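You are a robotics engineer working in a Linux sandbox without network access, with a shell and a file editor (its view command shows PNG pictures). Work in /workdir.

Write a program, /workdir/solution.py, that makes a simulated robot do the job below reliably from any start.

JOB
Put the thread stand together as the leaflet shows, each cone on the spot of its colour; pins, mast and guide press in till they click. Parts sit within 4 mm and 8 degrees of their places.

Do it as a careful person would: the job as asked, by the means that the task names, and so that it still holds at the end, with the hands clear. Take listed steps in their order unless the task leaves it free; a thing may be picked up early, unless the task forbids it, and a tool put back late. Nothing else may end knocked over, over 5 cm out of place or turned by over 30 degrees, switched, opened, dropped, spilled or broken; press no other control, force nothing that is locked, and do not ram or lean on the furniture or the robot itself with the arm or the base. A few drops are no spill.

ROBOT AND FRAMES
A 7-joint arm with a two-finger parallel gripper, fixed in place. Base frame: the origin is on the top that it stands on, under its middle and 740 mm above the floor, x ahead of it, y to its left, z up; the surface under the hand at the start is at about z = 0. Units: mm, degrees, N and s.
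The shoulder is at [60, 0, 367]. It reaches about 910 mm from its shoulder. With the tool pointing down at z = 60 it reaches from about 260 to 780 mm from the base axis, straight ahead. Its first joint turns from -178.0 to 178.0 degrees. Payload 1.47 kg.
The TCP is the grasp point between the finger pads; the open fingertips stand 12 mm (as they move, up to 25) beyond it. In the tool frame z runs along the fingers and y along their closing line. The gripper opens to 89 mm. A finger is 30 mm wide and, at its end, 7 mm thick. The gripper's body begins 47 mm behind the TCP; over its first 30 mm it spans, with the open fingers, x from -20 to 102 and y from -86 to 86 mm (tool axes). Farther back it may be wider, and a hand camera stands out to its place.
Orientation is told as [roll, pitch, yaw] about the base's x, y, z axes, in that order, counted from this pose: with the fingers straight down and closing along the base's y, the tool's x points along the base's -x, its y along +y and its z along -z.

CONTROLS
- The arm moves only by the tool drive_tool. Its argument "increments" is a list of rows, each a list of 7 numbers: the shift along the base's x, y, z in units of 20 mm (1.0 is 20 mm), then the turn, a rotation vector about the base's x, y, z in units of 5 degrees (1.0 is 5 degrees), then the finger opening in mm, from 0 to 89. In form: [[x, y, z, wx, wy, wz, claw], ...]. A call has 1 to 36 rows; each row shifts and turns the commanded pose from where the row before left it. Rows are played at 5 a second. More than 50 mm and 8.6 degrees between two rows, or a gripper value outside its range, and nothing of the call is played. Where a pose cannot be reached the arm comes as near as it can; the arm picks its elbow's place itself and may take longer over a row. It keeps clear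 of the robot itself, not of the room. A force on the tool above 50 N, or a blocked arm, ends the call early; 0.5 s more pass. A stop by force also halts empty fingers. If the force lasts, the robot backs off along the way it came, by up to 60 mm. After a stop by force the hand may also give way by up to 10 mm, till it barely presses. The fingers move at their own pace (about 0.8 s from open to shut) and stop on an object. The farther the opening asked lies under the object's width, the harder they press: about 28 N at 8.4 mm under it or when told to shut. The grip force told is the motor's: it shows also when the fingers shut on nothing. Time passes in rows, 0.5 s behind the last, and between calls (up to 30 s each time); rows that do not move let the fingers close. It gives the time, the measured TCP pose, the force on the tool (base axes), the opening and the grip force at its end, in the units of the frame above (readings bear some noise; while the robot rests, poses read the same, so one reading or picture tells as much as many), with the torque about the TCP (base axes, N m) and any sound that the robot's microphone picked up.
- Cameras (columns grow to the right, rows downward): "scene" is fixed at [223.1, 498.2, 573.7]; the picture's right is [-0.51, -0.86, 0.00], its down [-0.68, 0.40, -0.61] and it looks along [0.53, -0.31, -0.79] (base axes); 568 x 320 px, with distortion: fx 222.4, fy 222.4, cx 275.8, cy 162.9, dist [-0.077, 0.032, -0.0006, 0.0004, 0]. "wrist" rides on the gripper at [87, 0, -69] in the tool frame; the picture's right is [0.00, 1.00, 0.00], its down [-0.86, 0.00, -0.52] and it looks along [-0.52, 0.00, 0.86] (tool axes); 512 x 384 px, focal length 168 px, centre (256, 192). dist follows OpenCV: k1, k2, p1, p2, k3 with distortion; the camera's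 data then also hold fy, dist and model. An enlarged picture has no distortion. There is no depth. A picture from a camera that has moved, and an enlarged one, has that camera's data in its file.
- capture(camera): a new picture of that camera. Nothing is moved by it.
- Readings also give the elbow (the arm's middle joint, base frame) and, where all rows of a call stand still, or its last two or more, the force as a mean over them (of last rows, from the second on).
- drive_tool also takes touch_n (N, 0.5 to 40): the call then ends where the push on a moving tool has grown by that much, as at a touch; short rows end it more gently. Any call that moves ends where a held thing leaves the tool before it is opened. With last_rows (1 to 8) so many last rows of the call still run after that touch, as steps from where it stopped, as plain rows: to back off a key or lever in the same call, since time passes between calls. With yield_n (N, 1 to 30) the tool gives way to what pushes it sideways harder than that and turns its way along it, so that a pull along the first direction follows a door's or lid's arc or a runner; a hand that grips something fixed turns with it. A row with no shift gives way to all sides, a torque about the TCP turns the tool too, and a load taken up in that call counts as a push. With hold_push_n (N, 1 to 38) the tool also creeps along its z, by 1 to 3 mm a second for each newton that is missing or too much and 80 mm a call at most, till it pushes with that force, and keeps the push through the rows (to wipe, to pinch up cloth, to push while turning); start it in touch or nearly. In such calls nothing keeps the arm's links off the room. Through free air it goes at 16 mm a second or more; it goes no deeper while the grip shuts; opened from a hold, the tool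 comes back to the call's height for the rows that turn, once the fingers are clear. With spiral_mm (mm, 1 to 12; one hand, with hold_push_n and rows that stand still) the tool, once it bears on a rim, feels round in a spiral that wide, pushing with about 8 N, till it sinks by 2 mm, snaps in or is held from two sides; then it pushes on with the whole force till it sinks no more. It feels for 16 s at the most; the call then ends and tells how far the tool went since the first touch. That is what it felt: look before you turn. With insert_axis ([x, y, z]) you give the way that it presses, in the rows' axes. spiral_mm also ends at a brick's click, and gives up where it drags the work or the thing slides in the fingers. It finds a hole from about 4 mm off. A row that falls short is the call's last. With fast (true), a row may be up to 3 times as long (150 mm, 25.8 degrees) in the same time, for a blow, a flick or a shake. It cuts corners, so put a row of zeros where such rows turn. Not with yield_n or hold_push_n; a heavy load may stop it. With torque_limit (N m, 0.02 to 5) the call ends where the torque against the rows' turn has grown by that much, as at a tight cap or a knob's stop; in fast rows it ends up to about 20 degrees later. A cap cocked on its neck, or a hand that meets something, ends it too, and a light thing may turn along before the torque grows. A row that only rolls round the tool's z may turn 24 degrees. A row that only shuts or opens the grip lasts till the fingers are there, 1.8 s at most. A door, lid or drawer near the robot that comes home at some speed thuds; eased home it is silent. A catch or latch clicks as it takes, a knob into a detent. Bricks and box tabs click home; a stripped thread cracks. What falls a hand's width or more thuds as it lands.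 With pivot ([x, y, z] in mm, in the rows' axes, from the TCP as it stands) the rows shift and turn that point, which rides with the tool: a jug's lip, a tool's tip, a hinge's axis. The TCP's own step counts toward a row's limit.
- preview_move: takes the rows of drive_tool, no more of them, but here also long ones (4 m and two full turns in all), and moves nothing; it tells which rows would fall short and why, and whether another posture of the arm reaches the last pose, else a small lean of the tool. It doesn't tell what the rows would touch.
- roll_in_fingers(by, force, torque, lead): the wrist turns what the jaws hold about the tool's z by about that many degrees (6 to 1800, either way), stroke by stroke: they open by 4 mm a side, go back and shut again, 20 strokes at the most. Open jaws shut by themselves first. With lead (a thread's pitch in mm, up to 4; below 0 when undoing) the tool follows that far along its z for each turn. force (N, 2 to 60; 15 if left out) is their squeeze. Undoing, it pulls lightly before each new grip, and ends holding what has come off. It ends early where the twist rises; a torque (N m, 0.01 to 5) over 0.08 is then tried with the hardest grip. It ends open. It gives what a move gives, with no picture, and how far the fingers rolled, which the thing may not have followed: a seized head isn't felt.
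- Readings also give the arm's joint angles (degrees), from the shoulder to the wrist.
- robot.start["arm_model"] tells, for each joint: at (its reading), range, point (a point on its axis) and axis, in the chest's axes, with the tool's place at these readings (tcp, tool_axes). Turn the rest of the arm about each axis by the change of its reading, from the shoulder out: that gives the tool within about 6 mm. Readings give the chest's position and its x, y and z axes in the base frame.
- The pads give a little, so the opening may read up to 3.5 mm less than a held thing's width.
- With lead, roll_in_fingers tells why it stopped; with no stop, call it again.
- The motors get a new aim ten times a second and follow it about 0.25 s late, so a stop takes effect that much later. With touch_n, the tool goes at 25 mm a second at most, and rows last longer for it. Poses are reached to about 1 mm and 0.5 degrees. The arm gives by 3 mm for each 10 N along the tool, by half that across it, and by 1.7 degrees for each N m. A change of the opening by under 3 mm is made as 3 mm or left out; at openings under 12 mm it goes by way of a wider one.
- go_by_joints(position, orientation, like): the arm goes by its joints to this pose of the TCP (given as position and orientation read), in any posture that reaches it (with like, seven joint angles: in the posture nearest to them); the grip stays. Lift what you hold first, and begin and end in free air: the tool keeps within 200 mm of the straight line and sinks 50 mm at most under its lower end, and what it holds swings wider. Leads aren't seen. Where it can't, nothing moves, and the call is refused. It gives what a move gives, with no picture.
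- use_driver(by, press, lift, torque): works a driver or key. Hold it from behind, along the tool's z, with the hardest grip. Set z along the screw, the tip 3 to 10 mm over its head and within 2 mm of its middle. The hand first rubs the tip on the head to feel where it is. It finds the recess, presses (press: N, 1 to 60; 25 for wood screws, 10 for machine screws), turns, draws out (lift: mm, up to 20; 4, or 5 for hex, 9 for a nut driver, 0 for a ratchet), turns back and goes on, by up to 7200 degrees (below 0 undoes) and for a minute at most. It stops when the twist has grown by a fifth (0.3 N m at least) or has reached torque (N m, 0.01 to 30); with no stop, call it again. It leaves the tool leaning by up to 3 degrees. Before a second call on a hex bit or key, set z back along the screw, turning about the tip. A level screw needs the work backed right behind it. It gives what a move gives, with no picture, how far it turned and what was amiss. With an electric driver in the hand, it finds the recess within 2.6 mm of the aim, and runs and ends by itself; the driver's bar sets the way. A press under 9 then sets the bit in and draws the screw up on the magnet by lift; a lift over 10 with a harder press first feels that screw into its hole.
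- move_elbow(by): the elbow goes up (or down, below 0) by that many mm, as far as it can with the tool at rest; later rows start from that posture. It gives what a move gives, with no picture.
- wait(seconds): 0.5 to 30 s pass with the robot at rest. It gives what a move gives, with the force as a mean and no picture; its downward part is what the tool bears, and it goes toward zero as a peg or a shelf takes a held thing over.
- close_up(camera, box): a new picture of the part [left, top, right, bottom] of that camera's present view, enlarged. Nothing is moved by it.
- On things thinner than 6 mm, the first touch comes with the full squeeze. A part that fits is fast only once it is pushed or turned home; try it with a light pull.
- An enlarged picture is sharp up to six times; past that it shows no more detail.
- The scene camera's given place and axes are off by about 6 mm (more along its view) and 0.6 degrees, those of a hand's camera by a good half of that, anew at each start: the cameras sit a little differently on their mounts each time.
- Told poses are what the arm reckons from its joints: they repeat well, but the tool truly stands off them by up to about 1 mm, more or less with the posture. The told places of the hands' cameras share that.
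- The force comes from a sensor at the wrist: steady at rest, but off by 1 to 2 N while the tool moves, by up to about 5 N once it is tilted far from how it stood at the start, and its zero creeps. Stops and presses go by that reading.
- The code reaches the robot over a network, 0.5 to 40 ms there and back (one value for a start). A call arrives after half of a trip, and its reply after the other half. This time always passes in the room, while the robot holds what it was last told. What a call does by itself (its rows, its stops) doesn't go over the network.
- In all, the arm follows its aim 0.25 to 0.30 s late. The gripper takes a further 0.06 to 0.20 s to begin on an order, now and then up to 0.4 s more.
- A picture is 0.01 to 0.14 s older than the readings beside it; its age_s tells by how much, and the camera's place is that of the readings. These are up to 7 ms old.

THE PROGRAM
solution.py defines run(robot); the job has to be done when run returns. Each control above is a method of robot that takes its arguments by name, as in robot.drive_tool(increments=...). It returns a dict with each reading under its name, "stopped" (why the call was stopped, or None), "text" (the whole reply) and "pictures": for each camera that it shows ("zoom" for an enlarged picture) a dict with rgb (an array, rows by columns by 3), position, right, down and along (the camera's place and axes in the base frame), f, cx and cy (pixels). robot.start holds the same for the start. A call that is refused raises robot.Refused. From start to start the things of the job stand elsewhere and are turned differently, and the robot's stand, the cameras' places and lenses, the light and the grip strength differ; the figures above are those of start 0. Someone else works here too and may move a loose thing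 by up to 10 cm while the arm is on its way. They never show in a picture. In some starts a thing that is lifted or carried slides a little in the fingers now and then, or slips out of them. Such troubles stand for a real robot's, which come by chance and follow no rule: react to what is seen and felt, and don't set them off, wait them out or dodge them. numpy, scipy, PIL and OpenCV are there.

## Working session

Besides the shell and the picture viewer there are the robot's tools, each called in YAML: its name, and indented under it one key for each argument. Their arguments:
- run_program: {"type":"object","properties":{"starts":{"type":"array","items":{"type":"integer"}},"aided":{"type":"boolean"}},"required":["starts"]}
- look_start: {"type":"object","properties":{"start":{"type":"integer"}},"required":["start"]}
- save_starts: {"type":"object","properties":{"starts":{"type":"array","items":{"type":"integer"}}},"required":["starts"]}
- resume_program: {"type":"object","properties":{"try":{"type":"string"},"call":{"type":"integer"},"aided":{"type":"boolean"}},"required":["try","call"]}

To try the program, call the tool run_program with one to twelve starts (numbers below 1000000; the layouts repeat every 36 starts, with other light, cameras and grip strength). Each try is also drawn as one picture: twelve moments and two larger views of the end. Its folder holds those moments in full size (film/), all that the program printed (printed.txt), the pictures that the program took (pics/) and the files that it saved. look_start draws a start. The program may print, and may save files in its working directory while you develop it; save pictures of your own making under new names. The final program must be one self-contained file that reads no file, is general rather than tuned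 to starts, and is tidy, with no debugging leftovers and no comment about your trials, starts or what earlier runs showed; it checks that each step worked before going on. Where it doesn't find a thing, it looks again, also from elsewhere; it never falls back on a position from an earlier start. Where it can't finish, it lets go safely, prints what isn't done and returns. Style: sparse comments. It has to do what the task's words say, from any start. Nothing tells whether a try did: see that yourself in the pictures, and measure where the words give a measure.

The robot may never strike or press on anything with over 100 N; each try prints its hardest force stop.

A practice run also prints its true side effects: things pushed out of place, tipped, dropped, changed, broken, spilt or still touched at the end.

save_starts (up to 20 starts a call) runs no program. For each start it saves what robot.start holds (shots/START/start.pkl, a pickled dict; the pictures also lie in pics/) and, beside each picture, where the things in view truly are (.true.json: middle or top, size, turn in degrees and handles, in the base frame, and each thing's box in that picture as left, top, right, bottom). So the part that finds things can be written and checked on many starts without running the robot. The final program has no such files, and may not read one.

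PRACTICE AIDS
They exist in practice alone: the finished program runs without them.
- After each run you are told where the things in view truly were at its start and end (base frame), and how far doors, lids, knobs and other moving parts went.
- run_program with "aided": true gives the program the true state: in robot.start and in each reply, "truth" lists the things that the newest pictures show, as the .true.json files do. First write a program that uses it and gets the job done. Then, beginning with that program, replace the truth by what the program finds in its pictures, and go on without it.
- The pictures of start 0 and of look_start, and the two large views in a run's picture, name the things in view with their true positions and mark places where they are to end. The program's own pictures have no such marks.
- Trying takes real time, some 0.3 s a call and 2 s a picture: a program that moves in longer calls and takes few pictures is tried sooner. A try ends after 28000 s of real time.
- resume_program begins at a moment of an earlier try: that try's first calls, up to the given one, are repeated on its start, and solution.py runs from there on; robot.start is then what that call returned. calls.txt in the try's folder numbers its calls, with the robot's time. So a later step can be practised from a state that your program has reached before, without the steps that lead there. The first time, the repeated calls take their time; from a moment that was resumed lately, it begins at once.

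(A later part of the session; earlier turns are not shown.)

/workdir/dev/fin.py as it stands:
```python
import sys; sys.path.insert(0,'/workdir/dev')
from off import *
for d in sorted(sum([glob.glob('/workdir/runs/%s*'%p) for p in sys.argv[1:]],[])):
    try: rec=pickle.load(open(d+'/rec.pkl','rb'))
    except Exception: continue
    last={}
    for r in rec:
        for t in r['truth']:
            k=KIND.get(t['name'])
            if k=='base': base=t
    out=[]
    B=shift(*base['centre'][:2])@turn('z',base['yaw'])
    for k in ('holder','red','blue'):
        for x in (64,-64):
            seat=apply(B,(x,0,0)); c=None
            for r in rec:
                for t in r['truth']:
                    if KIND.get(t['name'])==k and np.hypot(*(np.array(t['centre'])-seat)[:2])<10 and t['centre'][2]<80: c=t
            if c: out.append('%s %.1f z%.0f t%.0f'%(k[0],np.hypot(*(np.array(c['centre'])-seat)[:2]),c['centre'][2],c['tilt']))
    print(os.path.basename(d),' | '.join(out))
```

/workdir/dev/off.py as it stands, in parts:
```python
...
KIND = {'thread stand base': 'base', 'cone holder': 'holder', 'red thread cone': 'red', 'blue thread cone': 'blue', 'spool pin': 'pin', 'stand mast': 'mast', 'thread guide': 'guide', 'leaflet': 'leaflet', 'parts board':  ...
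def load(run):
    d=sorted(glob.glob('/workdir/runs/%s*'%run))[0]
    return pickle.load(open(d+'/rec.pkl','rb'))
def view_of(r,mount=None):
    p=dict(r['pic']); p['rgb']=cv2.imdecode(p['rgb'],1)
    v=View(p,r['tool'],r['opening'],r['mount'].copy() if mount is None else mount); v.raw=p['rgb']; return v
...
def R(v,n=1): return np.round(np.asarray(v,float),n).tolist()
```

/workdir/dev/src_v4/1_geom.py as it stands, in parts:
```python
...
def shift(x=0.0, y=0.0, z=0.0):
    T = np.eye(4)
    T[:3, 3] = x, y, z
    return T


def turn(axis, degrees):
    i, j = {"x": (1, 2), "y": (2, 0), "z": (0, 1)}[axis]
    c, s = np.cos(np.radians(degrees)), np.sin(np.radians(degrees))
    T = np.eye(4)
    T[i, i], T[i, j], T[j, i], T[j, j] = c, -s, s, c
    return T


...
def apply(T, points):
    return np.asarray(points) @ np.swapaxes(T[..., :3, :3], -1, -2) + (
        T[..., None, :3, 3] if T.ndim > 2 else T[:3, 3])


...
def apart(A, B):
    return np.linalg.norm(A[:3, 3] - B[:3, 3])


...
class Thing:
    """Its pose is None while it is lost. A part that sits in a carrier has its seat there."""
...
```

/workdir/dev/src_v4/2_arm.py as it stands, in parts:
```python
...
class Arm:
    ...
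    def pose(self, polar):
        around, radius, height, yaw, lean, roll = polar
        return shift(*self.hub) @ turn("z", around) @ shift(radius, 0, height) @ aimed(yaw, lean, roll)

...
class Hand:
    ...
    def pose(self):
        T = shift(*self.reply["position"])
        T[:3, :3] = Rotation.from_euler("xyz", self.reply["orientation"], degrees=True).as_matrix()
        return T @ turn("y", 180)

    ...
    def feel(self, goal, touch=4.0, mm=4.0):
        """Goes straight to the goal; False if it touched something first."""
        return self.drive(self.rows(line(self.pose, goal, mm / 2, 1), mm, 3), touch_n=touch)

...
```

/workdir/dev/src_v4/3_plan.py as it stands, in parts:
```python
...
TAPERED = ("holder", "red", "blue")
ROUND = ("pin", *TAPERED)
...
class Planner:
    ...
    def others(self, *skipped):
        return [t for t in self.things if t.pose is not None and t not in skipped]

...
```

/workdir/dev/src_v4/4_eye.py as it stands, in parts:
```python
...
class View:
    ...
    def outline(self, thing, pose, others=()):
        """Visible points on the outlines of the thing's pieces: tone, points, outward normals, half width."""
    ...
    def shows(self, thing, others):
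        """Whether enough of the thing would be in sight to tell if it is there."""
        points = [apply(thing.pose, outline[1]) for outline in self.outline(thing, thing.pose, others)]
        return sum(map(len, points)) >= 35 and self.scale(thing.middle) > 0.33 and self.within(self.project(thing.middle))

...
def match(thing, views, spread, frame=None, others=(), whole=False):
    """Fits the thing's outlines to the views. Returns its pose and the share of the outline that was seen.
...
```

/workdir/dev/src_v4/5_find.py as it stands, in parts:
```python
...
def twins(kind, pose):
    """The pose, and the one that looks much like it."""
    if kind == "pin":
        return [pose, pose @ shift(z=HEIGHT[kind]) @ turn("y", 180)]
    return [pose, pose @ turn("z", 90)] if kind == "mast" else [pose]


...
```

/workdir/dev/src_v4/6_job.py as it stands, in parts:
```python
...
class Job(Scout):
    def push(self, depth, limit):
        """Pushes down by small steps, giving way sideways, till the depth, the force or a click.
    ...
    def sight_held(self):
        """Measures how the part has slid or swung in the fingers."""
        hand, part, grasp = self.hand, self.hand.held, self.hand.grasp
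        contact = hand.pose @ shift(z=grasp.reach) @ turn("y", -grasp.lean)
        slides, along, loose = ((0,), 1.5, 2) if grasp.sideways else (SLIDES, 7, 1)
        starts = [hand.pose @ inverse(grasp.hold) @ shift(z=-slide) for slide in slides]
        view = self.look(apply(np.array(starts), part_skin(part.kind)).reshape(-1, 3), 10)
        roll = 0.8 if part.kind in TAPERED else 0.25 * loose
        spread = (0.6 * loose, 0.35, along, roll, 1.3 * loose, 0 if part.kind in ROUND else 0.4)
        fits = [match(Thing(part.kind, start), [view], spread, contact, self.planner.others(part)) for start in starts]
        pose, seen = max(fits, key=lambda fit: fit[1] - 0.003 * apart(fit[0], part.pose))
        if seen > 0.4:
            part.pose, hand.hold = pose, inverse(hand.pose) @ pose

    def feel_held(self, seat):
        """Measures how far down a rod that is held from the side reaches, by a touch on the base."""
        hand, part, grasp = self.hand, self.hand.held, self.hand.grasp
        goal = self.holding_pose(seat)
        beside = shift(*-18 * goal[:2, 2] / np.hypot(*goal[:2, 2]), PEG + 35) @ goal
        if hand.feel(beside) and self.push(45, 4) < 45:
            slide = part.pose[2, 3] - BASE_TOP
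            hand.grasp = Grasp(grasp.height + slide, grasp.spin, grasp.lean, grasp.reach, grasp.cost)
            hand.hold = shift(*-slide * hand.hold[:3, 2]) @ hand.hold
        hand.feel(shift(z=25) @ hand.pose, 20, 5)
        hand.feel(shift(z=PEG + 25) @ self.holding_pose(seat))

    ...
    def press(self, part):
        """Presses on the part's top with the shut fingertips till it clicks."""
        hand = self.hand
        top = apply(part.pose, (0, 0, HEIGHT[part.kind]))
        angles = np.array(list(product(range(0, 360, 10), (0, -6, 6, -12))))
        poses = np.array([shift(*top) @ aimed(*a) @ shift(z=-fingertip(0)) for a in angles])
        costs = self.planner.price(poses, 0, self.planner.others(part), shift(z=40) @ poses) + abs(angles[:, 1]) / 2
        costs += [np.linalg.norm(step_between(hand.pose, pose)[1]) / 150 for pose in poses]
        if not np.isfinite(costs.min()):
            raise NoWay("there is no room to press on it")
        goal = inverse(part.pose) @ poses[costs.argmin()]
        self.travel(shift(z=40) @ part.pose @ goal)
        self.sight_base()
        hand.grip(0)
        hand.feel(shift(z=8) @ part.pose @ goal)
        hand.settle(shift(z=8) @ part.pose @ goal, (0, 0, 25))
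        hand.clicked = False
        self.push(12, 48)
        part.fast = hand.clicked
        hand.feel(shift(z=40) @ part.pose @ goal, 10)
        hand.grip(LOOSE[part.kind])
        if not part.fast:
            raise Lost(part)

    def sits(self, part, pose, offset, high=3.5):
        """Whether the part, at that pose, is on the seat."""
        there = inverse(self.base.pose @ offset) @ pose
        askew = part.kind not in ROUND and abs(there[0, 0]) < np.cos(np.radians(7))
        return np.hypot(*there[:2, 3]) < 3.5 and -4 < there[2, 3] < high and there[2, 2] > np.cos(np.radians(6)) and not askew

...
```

View /workdir/dev/a.png

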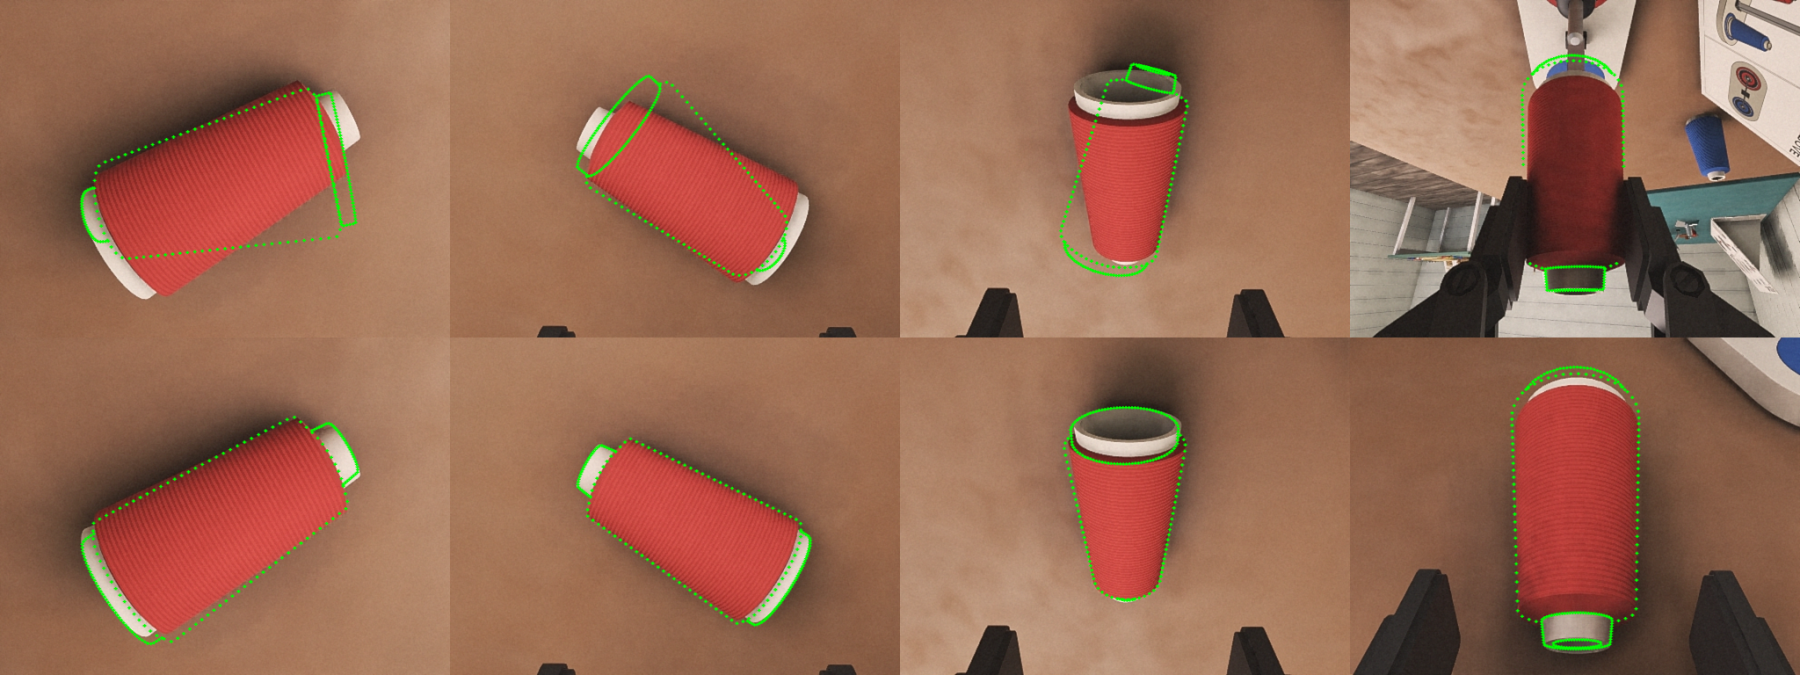

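```bash
cd /workdir && export OMP_NUM_THREADS=1 OPENBLAS_NUM_THREADS=1; python3 - <<'EOF'
def sub(f, a, b):
    s=open(f).read(); assert s.count(a)==1, (f,a,s.count(a)); open(f,'w').write(s.replace(a,b))
F='dev/src/5_find.py'; E='dev/src/4_eye.py'
sub(F,"""    return [pose, pose @ turn("z", 90)] if kind == "mast" else [pose]
""","""    if kind in TAPERED and abs(pose[2, 2]) < 0.5:
        middle = Thing(kind, pose).middle
        return [pose, shift(*middle) @ turn("z", 180) @ shift(*-middle) @ pose]
    return [pose, pose @ turn("z", 90)] if kind == "mast" else [pose]
""")
sub(E,"""        points = [apply(thing.pose, outline[1]) for outline in self.outline(thing, thing.pose, others)]
        return sum(map(len, points)) >= 35 and""","""        count = sum(len(points) for tone, points, *_ in self.outline(thing, thing.pose, others) if tone != "mirror")
        return count >= 35 and""")
EOF
cat > dev/t15.py <<'EOF'
exec(open('/workdir/dev/off.py').read())
import collections
S=collections.defaultdict(list)
for run in sys.argv[1:]:
  for d in sorted(glob.glob('/workdir/runs/%s*'%run)):
    if not os.path.exists(d+'/rec.pkl'): continue
    rec=pickle.load(open(d+'/rec.pkl','rb'))
    for vi,r in enumerate(rec):
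        for c in r['calls'][:1]:
            sp=tuple(c['spread'])
            if sp[1]!=0.35: continue
            k=c['kind']
            views=[view_of(r)]; others=[Thing(a,b) for a,b in c['others']]
            tr=[t for t in r['truth'] if KIND.get(t['name'])==k]
            if not tr: continue
            def err(p):
                t=min(tr,key=lambda t:np.linalg.norm(Thing(k,p).middle-t['centre']))
                return np.linalg.norm((Thing(k,p).middle-t['centre'])[:2]), abs((Thing(k,p).middle-t['centre'])[2]), np.degrees(np.arccos(min(1,p[2,2]))), t['tilt']
            p0,s0=max([(x['pose'],x['seen']) for x in r['calls']],key=lambda f:f[1]-0.003*apart(f[0],c['start']))
            wide=sp[:4]+(6,)+sp[5:]
            p1,s1=match(Thing(k,p0),views,wide,c['frame'],others)
            e0,e1=err(p0),err(p1)
            S[k].append((s0,s1,e0[0],e1[0]))
            if s1>s0+0.08 or e0[0]>2.5: print(d[-11:],vi,k,'%.2f %s -> %.2f %s'%(s0,R(e0),s1,R(e1)))
for k,v in S.items():
    v=np.array(v); print(k,len(v),'seen',R(np.percentile(v[:,0],(0,10,50)),2),'xy',R(np.percentile(v[:,2],(50,90,100))),'wide xy',R(np.percentile(v[:,3],(50,90,100))))
EOF
(python3 dev/t15.py 018 017 > dev/o1.txt 2>&1 &  python3 dev/t15.py 019 021 016 > dev/o2.txt 2>&1; wait); cat dev/o1.txt dev/o2.txt | cut -c1-150
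```

```text
018_start24 56 pin 0.61 [0.6, 19.2, 0.3, 0.0] -> 0.71 [1.1, 15.4, 3.1, 0.0]
018_start24 78 holder 0.61 [1.5, 0.2, 0.2, 0.0] -> 0.70 [1.3, 0.1, 0.5, 0.0]
018_start26 44 pin 0.63 [0.4, 0.3, 0.9, 0.0] -> 0.81 [0.6, 0.2, 0.4, 0.0]
018_start26 54 pin 0.35 [0.8, 2.9, 1.4, 1.0] -> 0.58 [0.5, 0.7, 0.4, 1.0]
018_start26 76 holder 0.62 [4.8, 3.9, 0.6, 0.0] -> 0.50 [3.9, 1.4, 1.3, 0.0]
018_start26 78 holder 0.63 [4.5, 3.3, 0.3, 0.0] -> 0.50 [3.4, 0.8, 1.9, 0.0]
018_start26 86 holder 0.47 [0.5, 1.7, 3.1, 2.0] -> 0.61 [0.2, 1.5, 4.3, 2.0]
018_start27 84 holder 0.57 [1.3, 2.8, 0.4, 1.0] -> 0.66 [1.1, 3.0, 3.0, 1.0]
018_start31 46 pin 0.93 [2.7, 0.5, 0.3, 0.0] -> 0.89 [2.7, 0.5, 0.3, 0.0]
018_start31 99 holder 0.73 [1.2, 0.9, 0.4, 0.0] -> 0.86 [1.5, 0.9, 1.1, 0.0]
018_start32 46 pin 0.63 [0.9, 0.8, 0.1, 0.0] -> 0.71 [1.2, 0.8, 0.0, 0.0]
018_start32 71 pin 0.44 [1.4, 2.6, 0.5, 0.0] -> 0.72 [0.8, 0.6, 2.1, 0.0]
018_start32 97 mast 0.77 [1.8, 1.0, 0.5, 0.0] -> 1.00 [2.0, 1.1, 0.5, 0.0]
018_start32 107 holder 0.47 [3.5, 3.3, 0.5, 1.0] -> 0.48 [3.2, 3.4, 2.1, 1.0]
018_start32 109 holder 0.48 [4.0, 7.5, 0.8, 1.0] -> 0.36 [3.5, 3.5, 5.4, 1.0]
018_start32 110 holder 0.42 [3.8, 2.6, 0.2, 0.0] -> 0.51 [4.3, 2.3, 3.0, 0.0]
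017_start23 74 holder 0.57 [0.6, 0.2, 0.4, 1.0] -> 0.67 [1.0, 0.1, 0.5, 1.0]
017_start23 86 holder 0.64 [0.4, 0.1, 0.3, 1.0] -> 0.74 [0.7, 0.1, 0.6, 1.0]
017_start24 46 pin 0.48 [0.8, 0.3, 0.4, 1.0] -> 0.56 [1.0, 0.4, 0.4, 1.0]
017_start24 56 pin 0.57 [0.8, 0.3, 1.0, 0.0] -> 0.71 [0.9, 0.3, 1.1, 0.0]
017_start24 64 mast 0.22 [0.4, 26.9, 0.1, 0.0] -> 0.43 [3.3, 23.2, 2.8, 0.0]
017_start26 180 mast 0.05 [0.4, 3.0, 0.4, 0.0] -> 0.15 [0.3, 3.9, 0.4, 0.0]
017_start27 63 pin 0.71 [0.7, 0.1, 0.8, 0.0] -> 0.81 [1.1, 0.0, 0.3, 0.0]
017_start29 131 guide 0.60 [0.8, 0.0, 0.3, 1.0] -> 0.69 [0.8, 0.2, 1.7, 1.0]
pin 46 seen [0.35, 0.54, 0.69] xy [0.8, 2.1, 2.7] wide xy [1.0, 2.0, 3.3]
mast 124 seen [0.0, 0.0, 0.03] xy [0.5, 1.0, 2.3] wide xy [0.5, 1.2, 3.3]
holder 37 seen [0.38, 0.47, 0.67] xy [1.2, 3.6, 4.8] wide xy [1.2, 3.3, 4.3]
red 18 seen [0.78, 0.84, 0.93] xy [0.9, 1.7, 2.1] wide xy [0.9, 1.7, 2.1]
blue 18 seen [0.63, 0.73, 0.92] xy [1.0, 1.7, 1.8] wide xy [1.1, 1.7, 2.1]
guide 18 seen [0.57, 0.61, 0.71] xy [0.5, 0.9, 1.5] wide xy [0.6, 1.1, 1.5]
/019_start1 65 pin 0.58 [2.7, 4.6, 4.3, 1.0] -> 0.60 [2.7, 4.6, 4.4, 1.0]
/019_start1 114 mast 0.62 [6.0, 1.3, 1.5, 4.0] -> 0.64 [6.0, 1.3, 2.0, 4.0]
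/019_start1 116 mast 0.55 [6.0, 1.0, 0.7, 5.0] -> 0.58 [5.9, 1.0, 0.8, 5.0]
/019_start1 119 mast 0.64 [5.6, 1.2, 0.4, 5.0] -> 0.65 [5.4, 1.2, 0.6, 5.0]
/019_start1 121 mast 0.58 [5.4, 1.1, 0.1, 5.0] -> 0.56 [5.3, 1.1, 0.1, 5.0]
/019_start1 286 mast 0.29 [2.8, 24.0, 2.9, 0.0] -> 0.27 [2.8, 24.2, 2.8, 0.0]
/019_start1 289 mast 0.27 [3.1, 24.5, 2.5, 0.0] -> 0.15 [2.7, 25.2, 13.6, 0.0]
/019_start1 315 mast 0.56 [11.0, 4.7, 0.5, 3.0] -> 0.56 [10.9, 4.5, 0.7, 3.0]
/019_start1 317 mast 0.57 [10.8, 4.3, 0.9, 3.0] -> 0.52 [10.4, 3.2, 1.5, 3.0]
/019_start1 318 mast 0.68 [10.6, 0.6, 1.9, 6.0] -> 0.75 [10.5, 0.4, 1.9, 6.0]
/019_start1 379 holder 0.32 [0.5, 7.6, 1.0, 22.0] -> 0.42 [3.3, 2.4, 14.8, 22.0]
/019_start1 380 holder 0.20 [0.5, 0.7, 0.4, 22.0] -> 0.48 [2.3, 0.7, 18.3, 22.0]
/019_start1 383 holder 0.26 [0.9, 1.4, 0.7, 24.0] -> 0.38 [2.1, 2.9, 11.2, 24.0]
/019_start1 385 holder 0.28 [0.2, 1.8, 0.5, 23.0] -> 0.57 [2.6, 1.4, 18.4, 23.0]
/019_start1 386 holder 0.18 [0.2, 1.1, 0.4, 23.0] -> 0.70 [2.0, 0.8, 19.9, 23.0]
/019_start1 388 holder 0.22 [0.5, 0.8, 0.6, 23.0] -> 0.66 [2.1, 0.6, 19.2, 23.0]
/019_start1 389 holder 0.27 [1.4, 3.6, 0.6, 20.0] -> 0.56 [1.6, 1.6, 14.7, 20.0]
/019_start1 390 holder 0.19 [1.0, 0.7, 0.7, 20.0] -> 0.81 [1.8, 0.4, 17.6, 20.0]
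/019_start1 391 holder 0.28 [0.7, 1.9, 0.8, 22.0] -> 0.37 [1.4, 3.2, 10.5, 22.0]
/019_start1 392 holder 0.17 [0.7, 0.7, 0.7, 22.0] -> 0.68 [2.1, 0.5, 19.5, 22.0]
/019_start1 395 holder 0.22 [1.1, 0.5, 0.6, 22.0] -> 0.71 [1.8, 0.3, 20.1, 22.0]
/019_start1 397 holder 0.22 [0.6, 1.0, 0.7, 22.0] -> 0.74 [1.9, 0.5, 19.9, 22.0]
/019_start1 398 holder 0.29 [1.2, 1.7, 0.2, 23.0] -> 0.62 [1.6, 1.1, 19.5, 23.0]
/019_start1 399 holder 0.19 [0.5, 1.4, 0.6, 23.0] -> 0.64 [2.3, 1.3, 19.6, 23.0]
/019_start1 401 holder 0.18 [0.6, 0.5, 0.6, 22.0] -> 0.75 [1.6, 0.3, 19.6, 22.0]
/019_start1 402 holder 0.28 [0.0, 2.2, 0.7, 23.0] -> 0.58 [2.5, 1.7, 18.1, 23.0]
/019_start1 403 holder 0.19 [0.3, 1.0, 0.6, 23.0] -> 0.72 [2.1, 0.9, 19.8, 23.0]
/019_start1 404 holder 0.26 [1.4, 0.9, 0.6, 22.0] -> 0.38 [0.3, 2.3, 10.1, 22.0]
/019_start1 405 holder 0.22 [0.8, 0.7, 0.6, 22.0] -> 0.70 [1.4, 0.5, 19.4, 22.0]
/019_start1 406 holder 0.29 [0.8, 1.5, 0.5, 21.0] -> 0.58 [2.7, 1.0, 16.9, 21.0]
/019_start1 407 holder 0.23 [0.6, 0.8, 0.4, 21.0] -> 0.76 [1.6, 0.6, 19.1, 21.0]
/019_start1 408 holder 0.20 [1.1, 3.6, 0.5, 20.0] -> 0.63 [2.6, 1.2, 15.3, 20.0]
/019_start1 409 holder 0.20 [1.3, 0.4, 0.4, 20.0] -> 0.80 [0.7, 0.1, 18.0, 20.0]
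/019_start1 410 holder 0.26 [0.7, 2.2, 0.6, 22.0] -> 0.60 [1.8, 1.6, 17.3, 22.0]
/019_start1 411 holder 0.23 [0.7, 0.8, 0.4, 22.0] -> 0.74 [2.0, 0.7, 18.9, 22.0]
/019_start1 433 holder 0.36 [1.3, 2.6, 0.4, 18.0] -> 0.53 [2.7, 1.8, 9.5, 18.0]
/019_start1 434 holder 0.22 [1.3, 2.5, 0.4, 17.0] -> 0.40 [3.1, 1.4, 12.2, 17.0]
/019_start1 435 holder 0.31 [0.6, 2.7, 0.4, 19.0] -> 0.47 [2.6, 2.3, 12.0, 19.0]
/019_start1 436 holder 0.18 [1.1, 2.0, 0.4, 19.0] -> 0.53 [3.2, 1.2, 13.4, 19.0]
/019_start1 438 holder 0.15 [0.7, 1.8, 0.5, 20.0] -> 0.52 [2.9, 1.6, 13.9, 20.0]
/019_start1 439 holder 0.31 [1.1, 2.9, 0.6, 19.0] -> 0.46 [2.7, 2.4, 9.9, 19.0]
/019_start1 440 holder 0.21 [1.1, 2.6, 0.2, 19.0] -> 0.46 [3.2, 1.6, 13.6, 19.0]
/019_start1 441 holder 0.33 [1.1, 2.1, 0.2, 19.0] -> 0.60 [2.7, 1.4, 10.6, 19.0]
/019_start1 442 holder 0.20 [0.8, 2.3, 0.1, 19.0] -> 0.49 [2.7, 1.7, 13.7, 19.0]
/019_start1 443 holder 0.37 [1.4, 2.6, 0.2, 17.0] -> 0.59 [2.6, 1.8, 8.8, 17.0]
/019_start1 444 holder 0.24 [1.8, 2.4, 0.2, 17.0] -> 0.42 [3.5, 1.1, 11.6, 17.0]
/019_start1 445 holder 0.33 [1.5, 2.7, 0.0, 20.0] -> 0.62 [4.0, 2.3, 16.6, 20.0]
/019_start1 446 holder 0.22 [0.7, 2.2, 0.1, 20.0] -> 0.49 [3.0, 1.3, 14.6, 20.0]
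/019_start1 449 holder 0.15 [1.3, 1.8, 0.1, 20.0] -> 0.54 [3.4, 1.4, 15.0, 20.0]
/019_start1 451 holder 0.13 [1.0, 0.7, 0.1, 20.0] -> 0.53 [3.0, 0.9, 15.9, 20.0]
/019_start1 452 holder 0.33 [0.7, 3.4, 0.1, 19.0] -> 0.55 [2.4, 2.9, 10.2, 19.0]
/019_start1 453 holder 0.18 [0.7, 1.5, 0.0, 19.0] -> 0.53 [2.7, 1.1, 14.7, 19.0]
/019_start1 454 holder 0.34 [0.9, 2.0, 0.2, 18.0] -> 0.59 [2.5, 1.3, 11.4, 18.0]
/019_start1 455 holder 0.27 [1.5, 0.2, 0.1, 18.0] -> 0.68 [1.5, 0.4, 15.5, 18.0]
/019_start1 457 holder 0.31 [1.4, 1.0, 0.1, 20.0] -> 0.68 [1.8, 1.3, 16.5, 20.0]
/019_start1 459 holder 0.28 [1.3, 0.5, 0.2, 19.0] -> 0.68 [1.8, 0.7, 16.3, 19.0]
/019_start1 460 holder 0.30 [0.8, 0.5, 0.1, 19.0] -> 0.60 [2.3, 0.6, 14.7, 19.0]
/019_start1 461 holder 0.24 [1.2, 0.8, 0.1, 19.0] -> 0.64 [1.5, 1.1, 15.6, 19.0]
/019_start1 462 holder 0.33 [0.3, 3.1, 0.4, 17.0] -> 0.59 [2.7, 1.5, 11.9, 17.0]
/019_start1 463 holder 0.16 [3.3, 1.8, 0.2, 17.0] -> 0.73 [0.9, 0.1, 16.0, 17.0]
/019_start1 464 holder 0.28 [3.6, 1.2, 0.1, 20.0] -> 0.60 [0.9, 0.9, 17.9, 20.0]
/019_start1 465 holder 0.14 [4.2, 2.2, 0.1, 20.0] -> 0.73 [0.5, 0.4, 19.1, 20.0]
/019_start1 488 holder 0.21 [0.8, 1.4, 0.5, 14.0] -> 0.58 [2.2, 0.0, 11.5, 14.0]
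/019_start1 489 holder 0.36 [0.3, 1.6, 0.4, 14.0] -> 0.53 [1.2, 1.0, 8.5, 14.0]
/019_start1 490 holder 0.25 [0.6, 1.3, 0.2, 14.0] -> 0.44 [2.1, 0.3, 11.0, 14.0]
/019_start1 491 holder 0.35 [0.5, 1.8, 0.3, 16.0] -> 0.52 [1.7, 1.4, 11.2, 16.0]
/019_start1 492 holder 0.15 [0.3, 0.7, 0.1, 16.0] -> 0.70 [1.4, 0.4, 13.5, 16.0]
/019_start1 494 holder 0.18 [0.2, 1.0, 0.2, 15.0] -> 0.74 [1.2, 0.6, 12.6, 15.0]
/019_start1 495 holder 0.37 [0.4, 1.7, 0.3, 15.0] -> 0.54 [1.6, 1.1, 8.4, 15.0]
/019_start1 496 holder 0.21 [0.2, 1.4, 0.3, 15.0] -> 0.54 [1.7, 0.7, 12.4, 15.0]
/019_start1 497 holder 0.31 [0.2, 1.8, 0.5, 15.0] -> 0.52 [1.6, 1.2, 9.5, 15.0]
/019_start1 498 holder 0.23 [0.4, 1.3, 0.4, 15.0] -> 0.57 [1.6, 0.0, 12.0, 15.0]
/019_start1 499 holder 0.35 [0.4, 2.1, 0.2, 17.0] -> 0.80 [2.7, 1.9, 15.7, 17.0]
/019_start1 500 holder 0.26 [0.2, 1.5, 0.2, 17.0] -> 0.56 [1.9, 0.6, 13.6, 17.0]
/019_start1 503 holder 0.22 [0.3, 2.2, 0.4, 16.0] -> 0.52 [1.9, 1.2, 12.9, 16.0]
/019_start1 505 holder 0.20 [0.5, 0.7, 0.3, 17.0] -> 0.80 [1.5, 0.5, 14.4, 17.0]
/019_start1 506 holder 0.39 [0.1, 1.7, 0.2, 14.0] -> 0.59 [1.6, 1.1, 9.8, 14.0]
/019_start1 507 holder 0.25 [0.4, 1.3, 0.2, 15.0] -> 0.64 [1.8, 0.2, 12.2, 15.0]
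/019_start1 508 holder 0.44 [0.2, 2.0, 0.4, 14.0] -> 0.64 [1.1, 1.0, 9.4, 14.0]
/019_start1 509 holder 0.20 [0.8, 1.3, 0.2, 14.0] -> 0.74 [0.7, 0.2, 11.7, 14.0]
/019_start1 510 holder 0.38 [0.7, 1.2, 0.1, 16.0] -> 0.72 [2.2, 0.9, 15.0, 16.0]
/019_start1 511 holder 0.17 [0.5, 0.3, 0.5, 15.0] -> 0.73 [1.2, 0.1, 13.2, 15.0]
/019_start1 512 holder 0.36 [0.9, 2.1, 0.6, 14.0] -> 0.61 [1.4, 1.3, 9.2, 14.0]
/019_start1 513 holder 0.23 [0.2, 2.3, 0.0, 14.0] -> 0.60 [1.7, 1.0, 11.3, 14.0]
/019_start1 514 holder 0.37 [0.9, 2.1, 0.3, 14.0] -> 0.66 [0.9, 1.2, 10.6, 14.0]
/019_start1 515 holder 0.23 [0.5, 1.4, 0.3, 14.0] -> 0.69 [1.5, 0.2, 10.9, 14.0]
/019_start1 516 holder 0.34 [0.3, 1.2, 0.3, 13.0] -> 0.64 [1.6, 0.3, 9.1, 13.0]
/019_start1 517 holder 0.24 [0.5, 1.2, 0.2, 13.0] -> 0.65 [1.8, 0.0, 11.1, 13.0]
/019_start1 518 holder 0.40 [0.8, 2.1, 0.2, 13.0] -> 0.81 [1.8, 1.7, 13.5, 13.0]
/019_start1 519 holder 0.23 [0.8, 0.8, 0.2, 13.0] -> 0.70 [1.2, 0.4, 11.3, 13.0]
/019_start1 593 red 0.53 [3.2, 0.4, 3.7, 6.0] -> 0.59 [2.0, 0.5, 5.2, 6.0]
/019_start1 595 red 0.53 [4.8, 0.7, 1.8, 2.0] -> 0.61 [2.3, 1.8, 3.7, 2.0]
019_start12 233 holder 0.67 [0.6, 0.4, 0.1, 1.0] -> 0.77 [0.8, 0.2, 0.7, 1.0]
019_start12 260 red 0.39 [6.8, 1.7, 0.9, 7.0] -> 0.45 [1.4, 0.5, 16.1, 7.0]
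019_start12 262 red 0.35 [7.3, 1.1, 0.9, 7.0] -> 0.48 [1.3, 0.3, 16.4, 7.0]
019_start12 263 red 0.43 [4.6, 7.9, 0.5, 5.0] -> 0.55 [1.5, 0.4, 6.7, 5.0]
/019_start2 79 pin 0.67 [4.5, 36.7, 4.0, 2.0] -> 0.69 [4.5, 36.7, 4.0, 2.0]
/021_start1 205 red 0.40 [6.0, 1.4, 1.8, 8.0] -> 0.49 [2.4, 0.1, 8.9, 8.0]
/021_start1 207 red 0.37 [6.3, 1.3, 1.0, 8.0] -> 0.61 [2.6, 0.2, 8.6, 8.0]
/021_start1 208 red 0.44 [3.3, 0.5, 0.9, 0.0] -> 0.63 [1.6, 0.2, 4.8, 0.0]
/021_start1 272 guide 0.60 [1.1, 0.6, 0.3, 1.0] -> 0.70 [1.2, 0.8, 0.5, 1.0]
021_start12 295 mast 0.26 [5.1, 34.4, 4.1, 0.0] -> 0.25 [5.1, 34.4, 4.1, 0.0]
021_start12 297 mast 0.27 [5.5, 33.7, 4.2, 0.0] -> 0.25 [5.5, 33.6, 4.2, 0.0]
/021_start5 108 mast 0.14 [0.4, 32.5, 3.8, 0.0] -> 0.25 [0.4, 32.4, 3.9, 0.0]
/021_start5 110 mast 0.09 [3.9, 33.5, 1.1, 0.0] -> 0.23 [0.5, 32.5, 4.1, 0.0]
/021_start5 184 red 0.74 [1.0, 1.2, 0.8, 1.0] -> 0.83 [0.7, 1.2, 0.4, 1.0]
016_start15 54 pin 0.59 [2.3, 3.2, 0.7, 0.0] -> 0.68 [2.2, 0.0, 0.2, 0.0]
016_start15 84 holder 0.64 [1.1, 0.6, 0.7, 0.0] -> 0.79 [1.4, 0.5, 0.9, 0.0]
016_start15 86 holder 0.65 [0.8, 0.6, 0.4, 1.0] -> 0.78 [0.9, 0.5, 0.7, 1.0]
016_start15 116 guide 0.42 [0.9, 0.6, 0.8, 0.0] -> 0.56 [1.0, 0.7, 0.2, 0.0]
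016_start28 64 pin 0.62 [3.0, 1.6, 2.5, 1.0] -> 0.66 [4.9, 3.5, 5.2, 1.0]
016_start28 65 pin 0.48 [5.3, 3.0, 3.2, 3.0] -> 0.70 [6.1, 3.1, 4.3, 3.0]
016_start30 54 pin 0.47 [1.4, 0.6, 0.5, 0.0] -> 0.61 [2.0, 0.7, 1.7, 0.0]
016_start30 56 pin 0.70 [1.4, 0.3, 0.4, 0.0] -> 0.78 [2.1, 0.4, 0.9, 0.0]
016_start30 87 holder 0.76 [2.6, 0.5, 0.1, 0.0] -> 0.78 [2.4, 0.5, 0.5, 0.0]
pin 30 seen [0.34, 0.41, 0.55] xy [1.1, 2.7, 5.3] wide xy [1.3, 2.9, 6.1]
mast 33 seen [0.0, 0.17, 0.84] xy [0.9, 6.0, 11.0] wide xy [1.0, 6.0, 10.9]
holder 123 seen [0.13, 0.18, 0.3] xy [0.7, 1.4, 4.2] wide xy [1.6, 2.7, 4.0]
red 24 seen [0.35, 0.39, 0.8] xy [1.2, 6.2, 7.3] wide xy [1.2, 2.2, 2.6]
guide 16 seen [0.42, 0.53, 0.69] xy [0.6, 1.4, 1.9] wide xy [0.8, 1.7, 2.2]
blue 6 seen [0.82, 0.85, 0.92] xy [0.5, 1.3, 1.3] wide xy [0.5, 1.3, 1.3]
```

```bash
cd /workdir && awk '/fit v10[6-9] n1|fit v11[0-2] n1/{print} /> feel_held call 3[0-9][0-9]/{p=1} p&&n++<14{print}' runs/021_start5/log.txt | cut -c1-170 | head -30
```

```text
> feel_held call 398
   #399 drive 5 [443.5, -30.1, 170.4] F [-0.5, -0.9, -1.0] w 16.1 27.8 
> push 45 4 call 399
   #401 drive [0.0, 0.0, -1.0] [443.5, -29.7, 169.1] F [-0.4, -0.9, -1.0] w 16.1 27.2 
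< push 1.200000000000017
   #402 drive 5 [443.1, -30.1, 194.3] F [0.0, -0.9, -0.9] w 16.1 27.8 
   #403 drive 5 [450.1, -13.0, 194.2] F [0.0, -0.9, -1.2] w 16.1 27.9 
 fit v107 n1 base seen 0.90 at [459.5, 7.0, 21.2] tilt 0 moved [0.3, -1.1, 0.0] [0.0, 0.0, 0.2] err [0.5, -1.0, 10.2] tilt 0 dyaw 0.3
 fit v107 n1 base seen 0.90 at [459.5, 7.0, 21.2] tilt 0 moved [0.3, -1.1, 0.0] [0.0, 0.0, 0.2] err [0.5, -1.0, 10.2] tilt 0 dyaw 0.3
 fit v108 n1 mast seen 0.14 at [460.3, 11.3, 148.5] tilt 4 moved [2.4, 9.8, 1.0] [3.8, -0.8, 0.0] err [0.3, 0.3, -32.5] tilt 0 dyaw -1.0
 fit v108 n1 mast seen 0.14 at [460.3, 11.3, 148.5] tilt 4 moved [2.4, 9.8, 1.0] [3.8, -0.8, 0.0] err [0.3, 0.3, -32.5] tilt 0 dyaw -1.0
   #408 drive 5 [450.6, -14.6, 176.7] F [-0.3, -0.7, -1.0] w 16.1 27.7 
 fit v109 n1 base seen 1.00 at [459.8, 6.8, 21.2] tilt 0 moved [0.4, -0.1, 0.0] [0.0, 0.0, -0.3] err [0.8, -1.2, 10.2] tilt 0 dyaw 0.0
 fit v109 n1 base seen 1.00 at [459.8, 6.8, 21.2] tilt 0 moved [0.4, -0.1, 0.0] [0.0, 0.0, -0.3] err [0.8, -1.2, 10.2] tilt 0 dyaw 0.0
 fit v110 n1 mast seen 0.09 at [459.3, 6.2, 130.5] tilt 1 moved [-1.4, -1.9, 0.1] [-0.8, 0.6, -0.0] err [-0.7, -3.8, -33.5] tilt 0 dyaw -1.4
 fit v110 n1 mast seen 0.09 at [459.3, 6.2, 130.5] tilt 1 moved [-1.4, -1.9, 0.1] [-0.8, 0.6, -0.0] err [-0.7, -3.8, -33.5] tilt 0 dyaw -1.4
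   #413 drive [0.0, 0.1, -2.8] [450.4, -14.8, 174.6] F [-0.1, -1.0, -1.2] w 16.1 27.7 
   #414 drive [0.3, 0.2, -1.5] [451.2, -13.9, 172.9] F [-0.2, -0.9, -1.1] w 16.1 28.0 
 fit v112 n1 base seen 1.00 at [459.2, 7.7, 21.2] tilt 0 moved [-0.6, 0.9, 0.0] [0.0, 0.0, 0.0] err [0.2, -0.3, 10.2] tilt 0 dyaw 0.0
```

```bash
cd /workdir && export OMP_NUM_THREADS=1 OPENBLAS_NUM_THREADS=1; cat > dev/t16.py <<'EOF'
exec(open('/workdir/dev/off.py').read())
rows=[]
for run in sys.argv[1:]:
  for d in sorted(glob.glob('/workdir/runs/%s*'%run)):
    if not os.path.exists(d+'/rec.pkl'): continue
    rec=pickle.load(open(d+'/rec.pkl','rb'))
    for vi,r in enumerate(rec):
        for c in r['calls'][:1]:
            sp=tuple(c['spread']); k=c['kind']
            if sp[:2]!=(1.5,1.5) or sp[3]!=0.7 or k not in ('red','blue'): continue
            tr={KIND.get(t['name']):t for t in r['truth']}
            if k not in tr or 'base' not in tr: continue
            b=tr['base']; B=shift(*b['centre'][:2])@turn('z',b['yaw'])
            true=min([(tr[k]['centre']-apply(B,(x,0,0)))[:2] for x in (64,-64)],key=np.linalg.norm)
            got=(Thing(k,c['pose']).middle-Thing(k,c['start']).middle)[:2]
            foot=(c['pose']-c['start'])[:2,3]
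            rows.append((np.linalg.norm(true),np.linalg.norm(got),np.linalg.norm(foot),np.linalg.norm(true-got),c['seen']))
rows=np.array(sorted(rows,reverse=True)); print(len(rows)); print(np.round(rows[:10],1)); print('err pct',R(np.percentile(rows[:,3],(50,90,100))),'max got',R(rows[:,1].max()),'max foot',R(rows[:,2].max()), 'seen min',R(rows[:,4].min(),2))
EOF
python3 dev/t16.py 015 016 017 018 019 021
```

```text
44
[[7.8 6.  5.4 1.8 0.8]
 [3.1 3.5 3.2 1.2 1. ]
 [2.9 1.5 1.6 1.5 0.8]
 [2.4 2.2 2.3 0.7 1. ]
 [2.3 1.4 1.3 1.  1. ]
 [2.3 0.6 0.9 1.7 1. ]
 [1.9 1.8 1.9 0.1 0.9]
 [1.8 0.3 1.  1.5 1. ]
 [1.6 1.6 1.5 0.9 1. ]
 [1.5 0.8 0.9 0.9 0.9]]
err pct [0.7, 1.3, 1.8] max got 6.0 max foot 5.4 seen min 0.83
```

```bash
cd /workdir && python3 - <<'EOF'
def sub(f, a, b):
    s=open(f).read(); assert s.count(a)==1, (f,a,s.count(a)); open(f,'w').write(s.replace(a,b))
J='dev/src/6_job.py'
sub(J,"""        roll = 0.8 if part.kind in TAPERED else 0.25 * loose
        spread = (0.6 * loose, 0.35, along, roll, 1.3 * loose, 0 if part.kind in ROUND else 0.4)
        fits = [match(Thing(part.kind, start), [view], spread, contact, self.planner.others(part)) for start in starts]
        pose, seen = max(fits, key=lambda fit: fit[1] - 0.003 * apart(fit[0], part.pose))
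        if seen > 0.4:
""","""        roll = 0.8 if part.kind in TAPERED else 0.25 * loose

        def fit(start, swing):
            spread = (0.6 * loose, 0.35, along, roll, swing, 0 if part.kind in ROUND else 0.4)
            return match(Thing(part.kind, start), [view], spread, contact, self.planner.others(part))

        pose, seen = max((fit(start, 1.3 * loose) for start in [*starts, part.pose]),
                         key=lambda found: found[1] - 0.003 * apart(found[0], part.pose))
        if seen < 0.6:
            swung = fit(pose, 6)
            if swung[1] > seen + 0.08:
                pose, seen = swung
        if seen > 0.4:
""")
sub(J,"""        if hand.feel(beside) and self.push(45, 4) < 45:
""","""        hand.clicked = False
        if hand.feel(beside) and self.push(45, 4) < 45:
""")
sub(J,"np.hypot(*there[:2, 3]) < 3.5 and","np.hypot(*there[:2, 3]) < 3 and")
EOF
grep -n "def sight_held" -A26 dev/src/6_job.py
```

```text
290:    def sight_held(self):
291-        """Measures how the part has slid or swung in the fingers."""
292-        hand, part, grasp = self.hand, self.hand.held, self.hand.grasp
293-        contact = hand.pose @ shift(z=grasp.reach) @ turn("y", -grasp.lean)
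294-        slides, along, loose = ((0,), 1.5, 2) if grasp.sideways else (SLIDES, 7, 1)
295-        starts = [hand.pose @ inverse(grasp.hold) @ shift(z=-slide) for slide in slides]
296-        view = self.look(apply(np.array(starts), part_skin(part.kind)).reshape(-1, 3), 10)
297-        roll = 0.8 if part.kind in TAPERED else 0.25 * loose
298-
299-        def fit(start, swing):
300-            spread = (0.6 * loose, 0.35, along, roll, swing, 0 if part.kind in ROUND else 0.4)
301-            return match(Thing(part.kind, start), [view], spread, contact, self.planner.others(part))
302-
303-        pose, seen = max((fit(start, 1.3 * loose) for start in [*starts, part.pose]),
304-                         key=lambda found: found[1] - 0.003 * apart(found[0], part.pose))
305-        if seen < 0.6:
306-            swung = fit(pose, 6)
307-            if swung[1] > seen + 0.08:
308-                pose, seen = swung
309-        if seen > 0.4:
310-            part.pose, hand.hold = pose, inverse(hand.pose) @ pose
311-
312-    def feel_held(self, seat):
313-        """Measures how far down a rod that is held from the side reaches, by a touch on the base."""
314-        hand, part, grasp = self.hand, self.hand.held, self.hand.grasp
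315-        goal = self.holding_pose(seat)
316-        beside = shift(*-18 * goal[:2, 2] / np.hypot(*goal[:2, 2]), PEG + 35) @ goal
```

```bash
cd /workdir && python3 - <<'EOF'
def sub(f, a, b):
    s=open(f).read(); assert s.count(a)==1, (f,a,s.count(a)); open(f,'w').write(s.replace(a,b))
J='dev/src/6_job.py'
sub(J,"""        def fit(start, swing):
            spread = (0.6 * loose, 0.35, along, roll, swing, 0 if part.kind in ROUND else 0.4)
            return match(Thing(part.kind, start), [view], spread, contact, self.planner.others(part))

        pose, seen = max((fit(start, 1.3 * loose) for start in [*starts, part.pose]),
                         key=lambda found: found[1] - 0.003 * apart(found[0], part.pose))
        if seen < 0.6:
            swung = fit(pose, 6)
""","""        def best_fit(poses, swing):
            spread = (0.6 * loose, 0.35, along, roll, swing, 0 if part.kind in ROUND else 0.4)
            fits = [match(Thing(part.kind, pose), [view], spread, contact, self.planner.others(part)) for pose in poses]
            return max(fits, key=lambda fit: fit[1] - 0.003 * apart(fit[0], part.pose))

        pose, seen = best_fit(starts, 1.3 * loose)
        if seen < 0.6:
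            swung = best_fit([pose, part.pose], 6)
""")
EOF
dev/build.sh debug
```

```text
1806 solution.py
```

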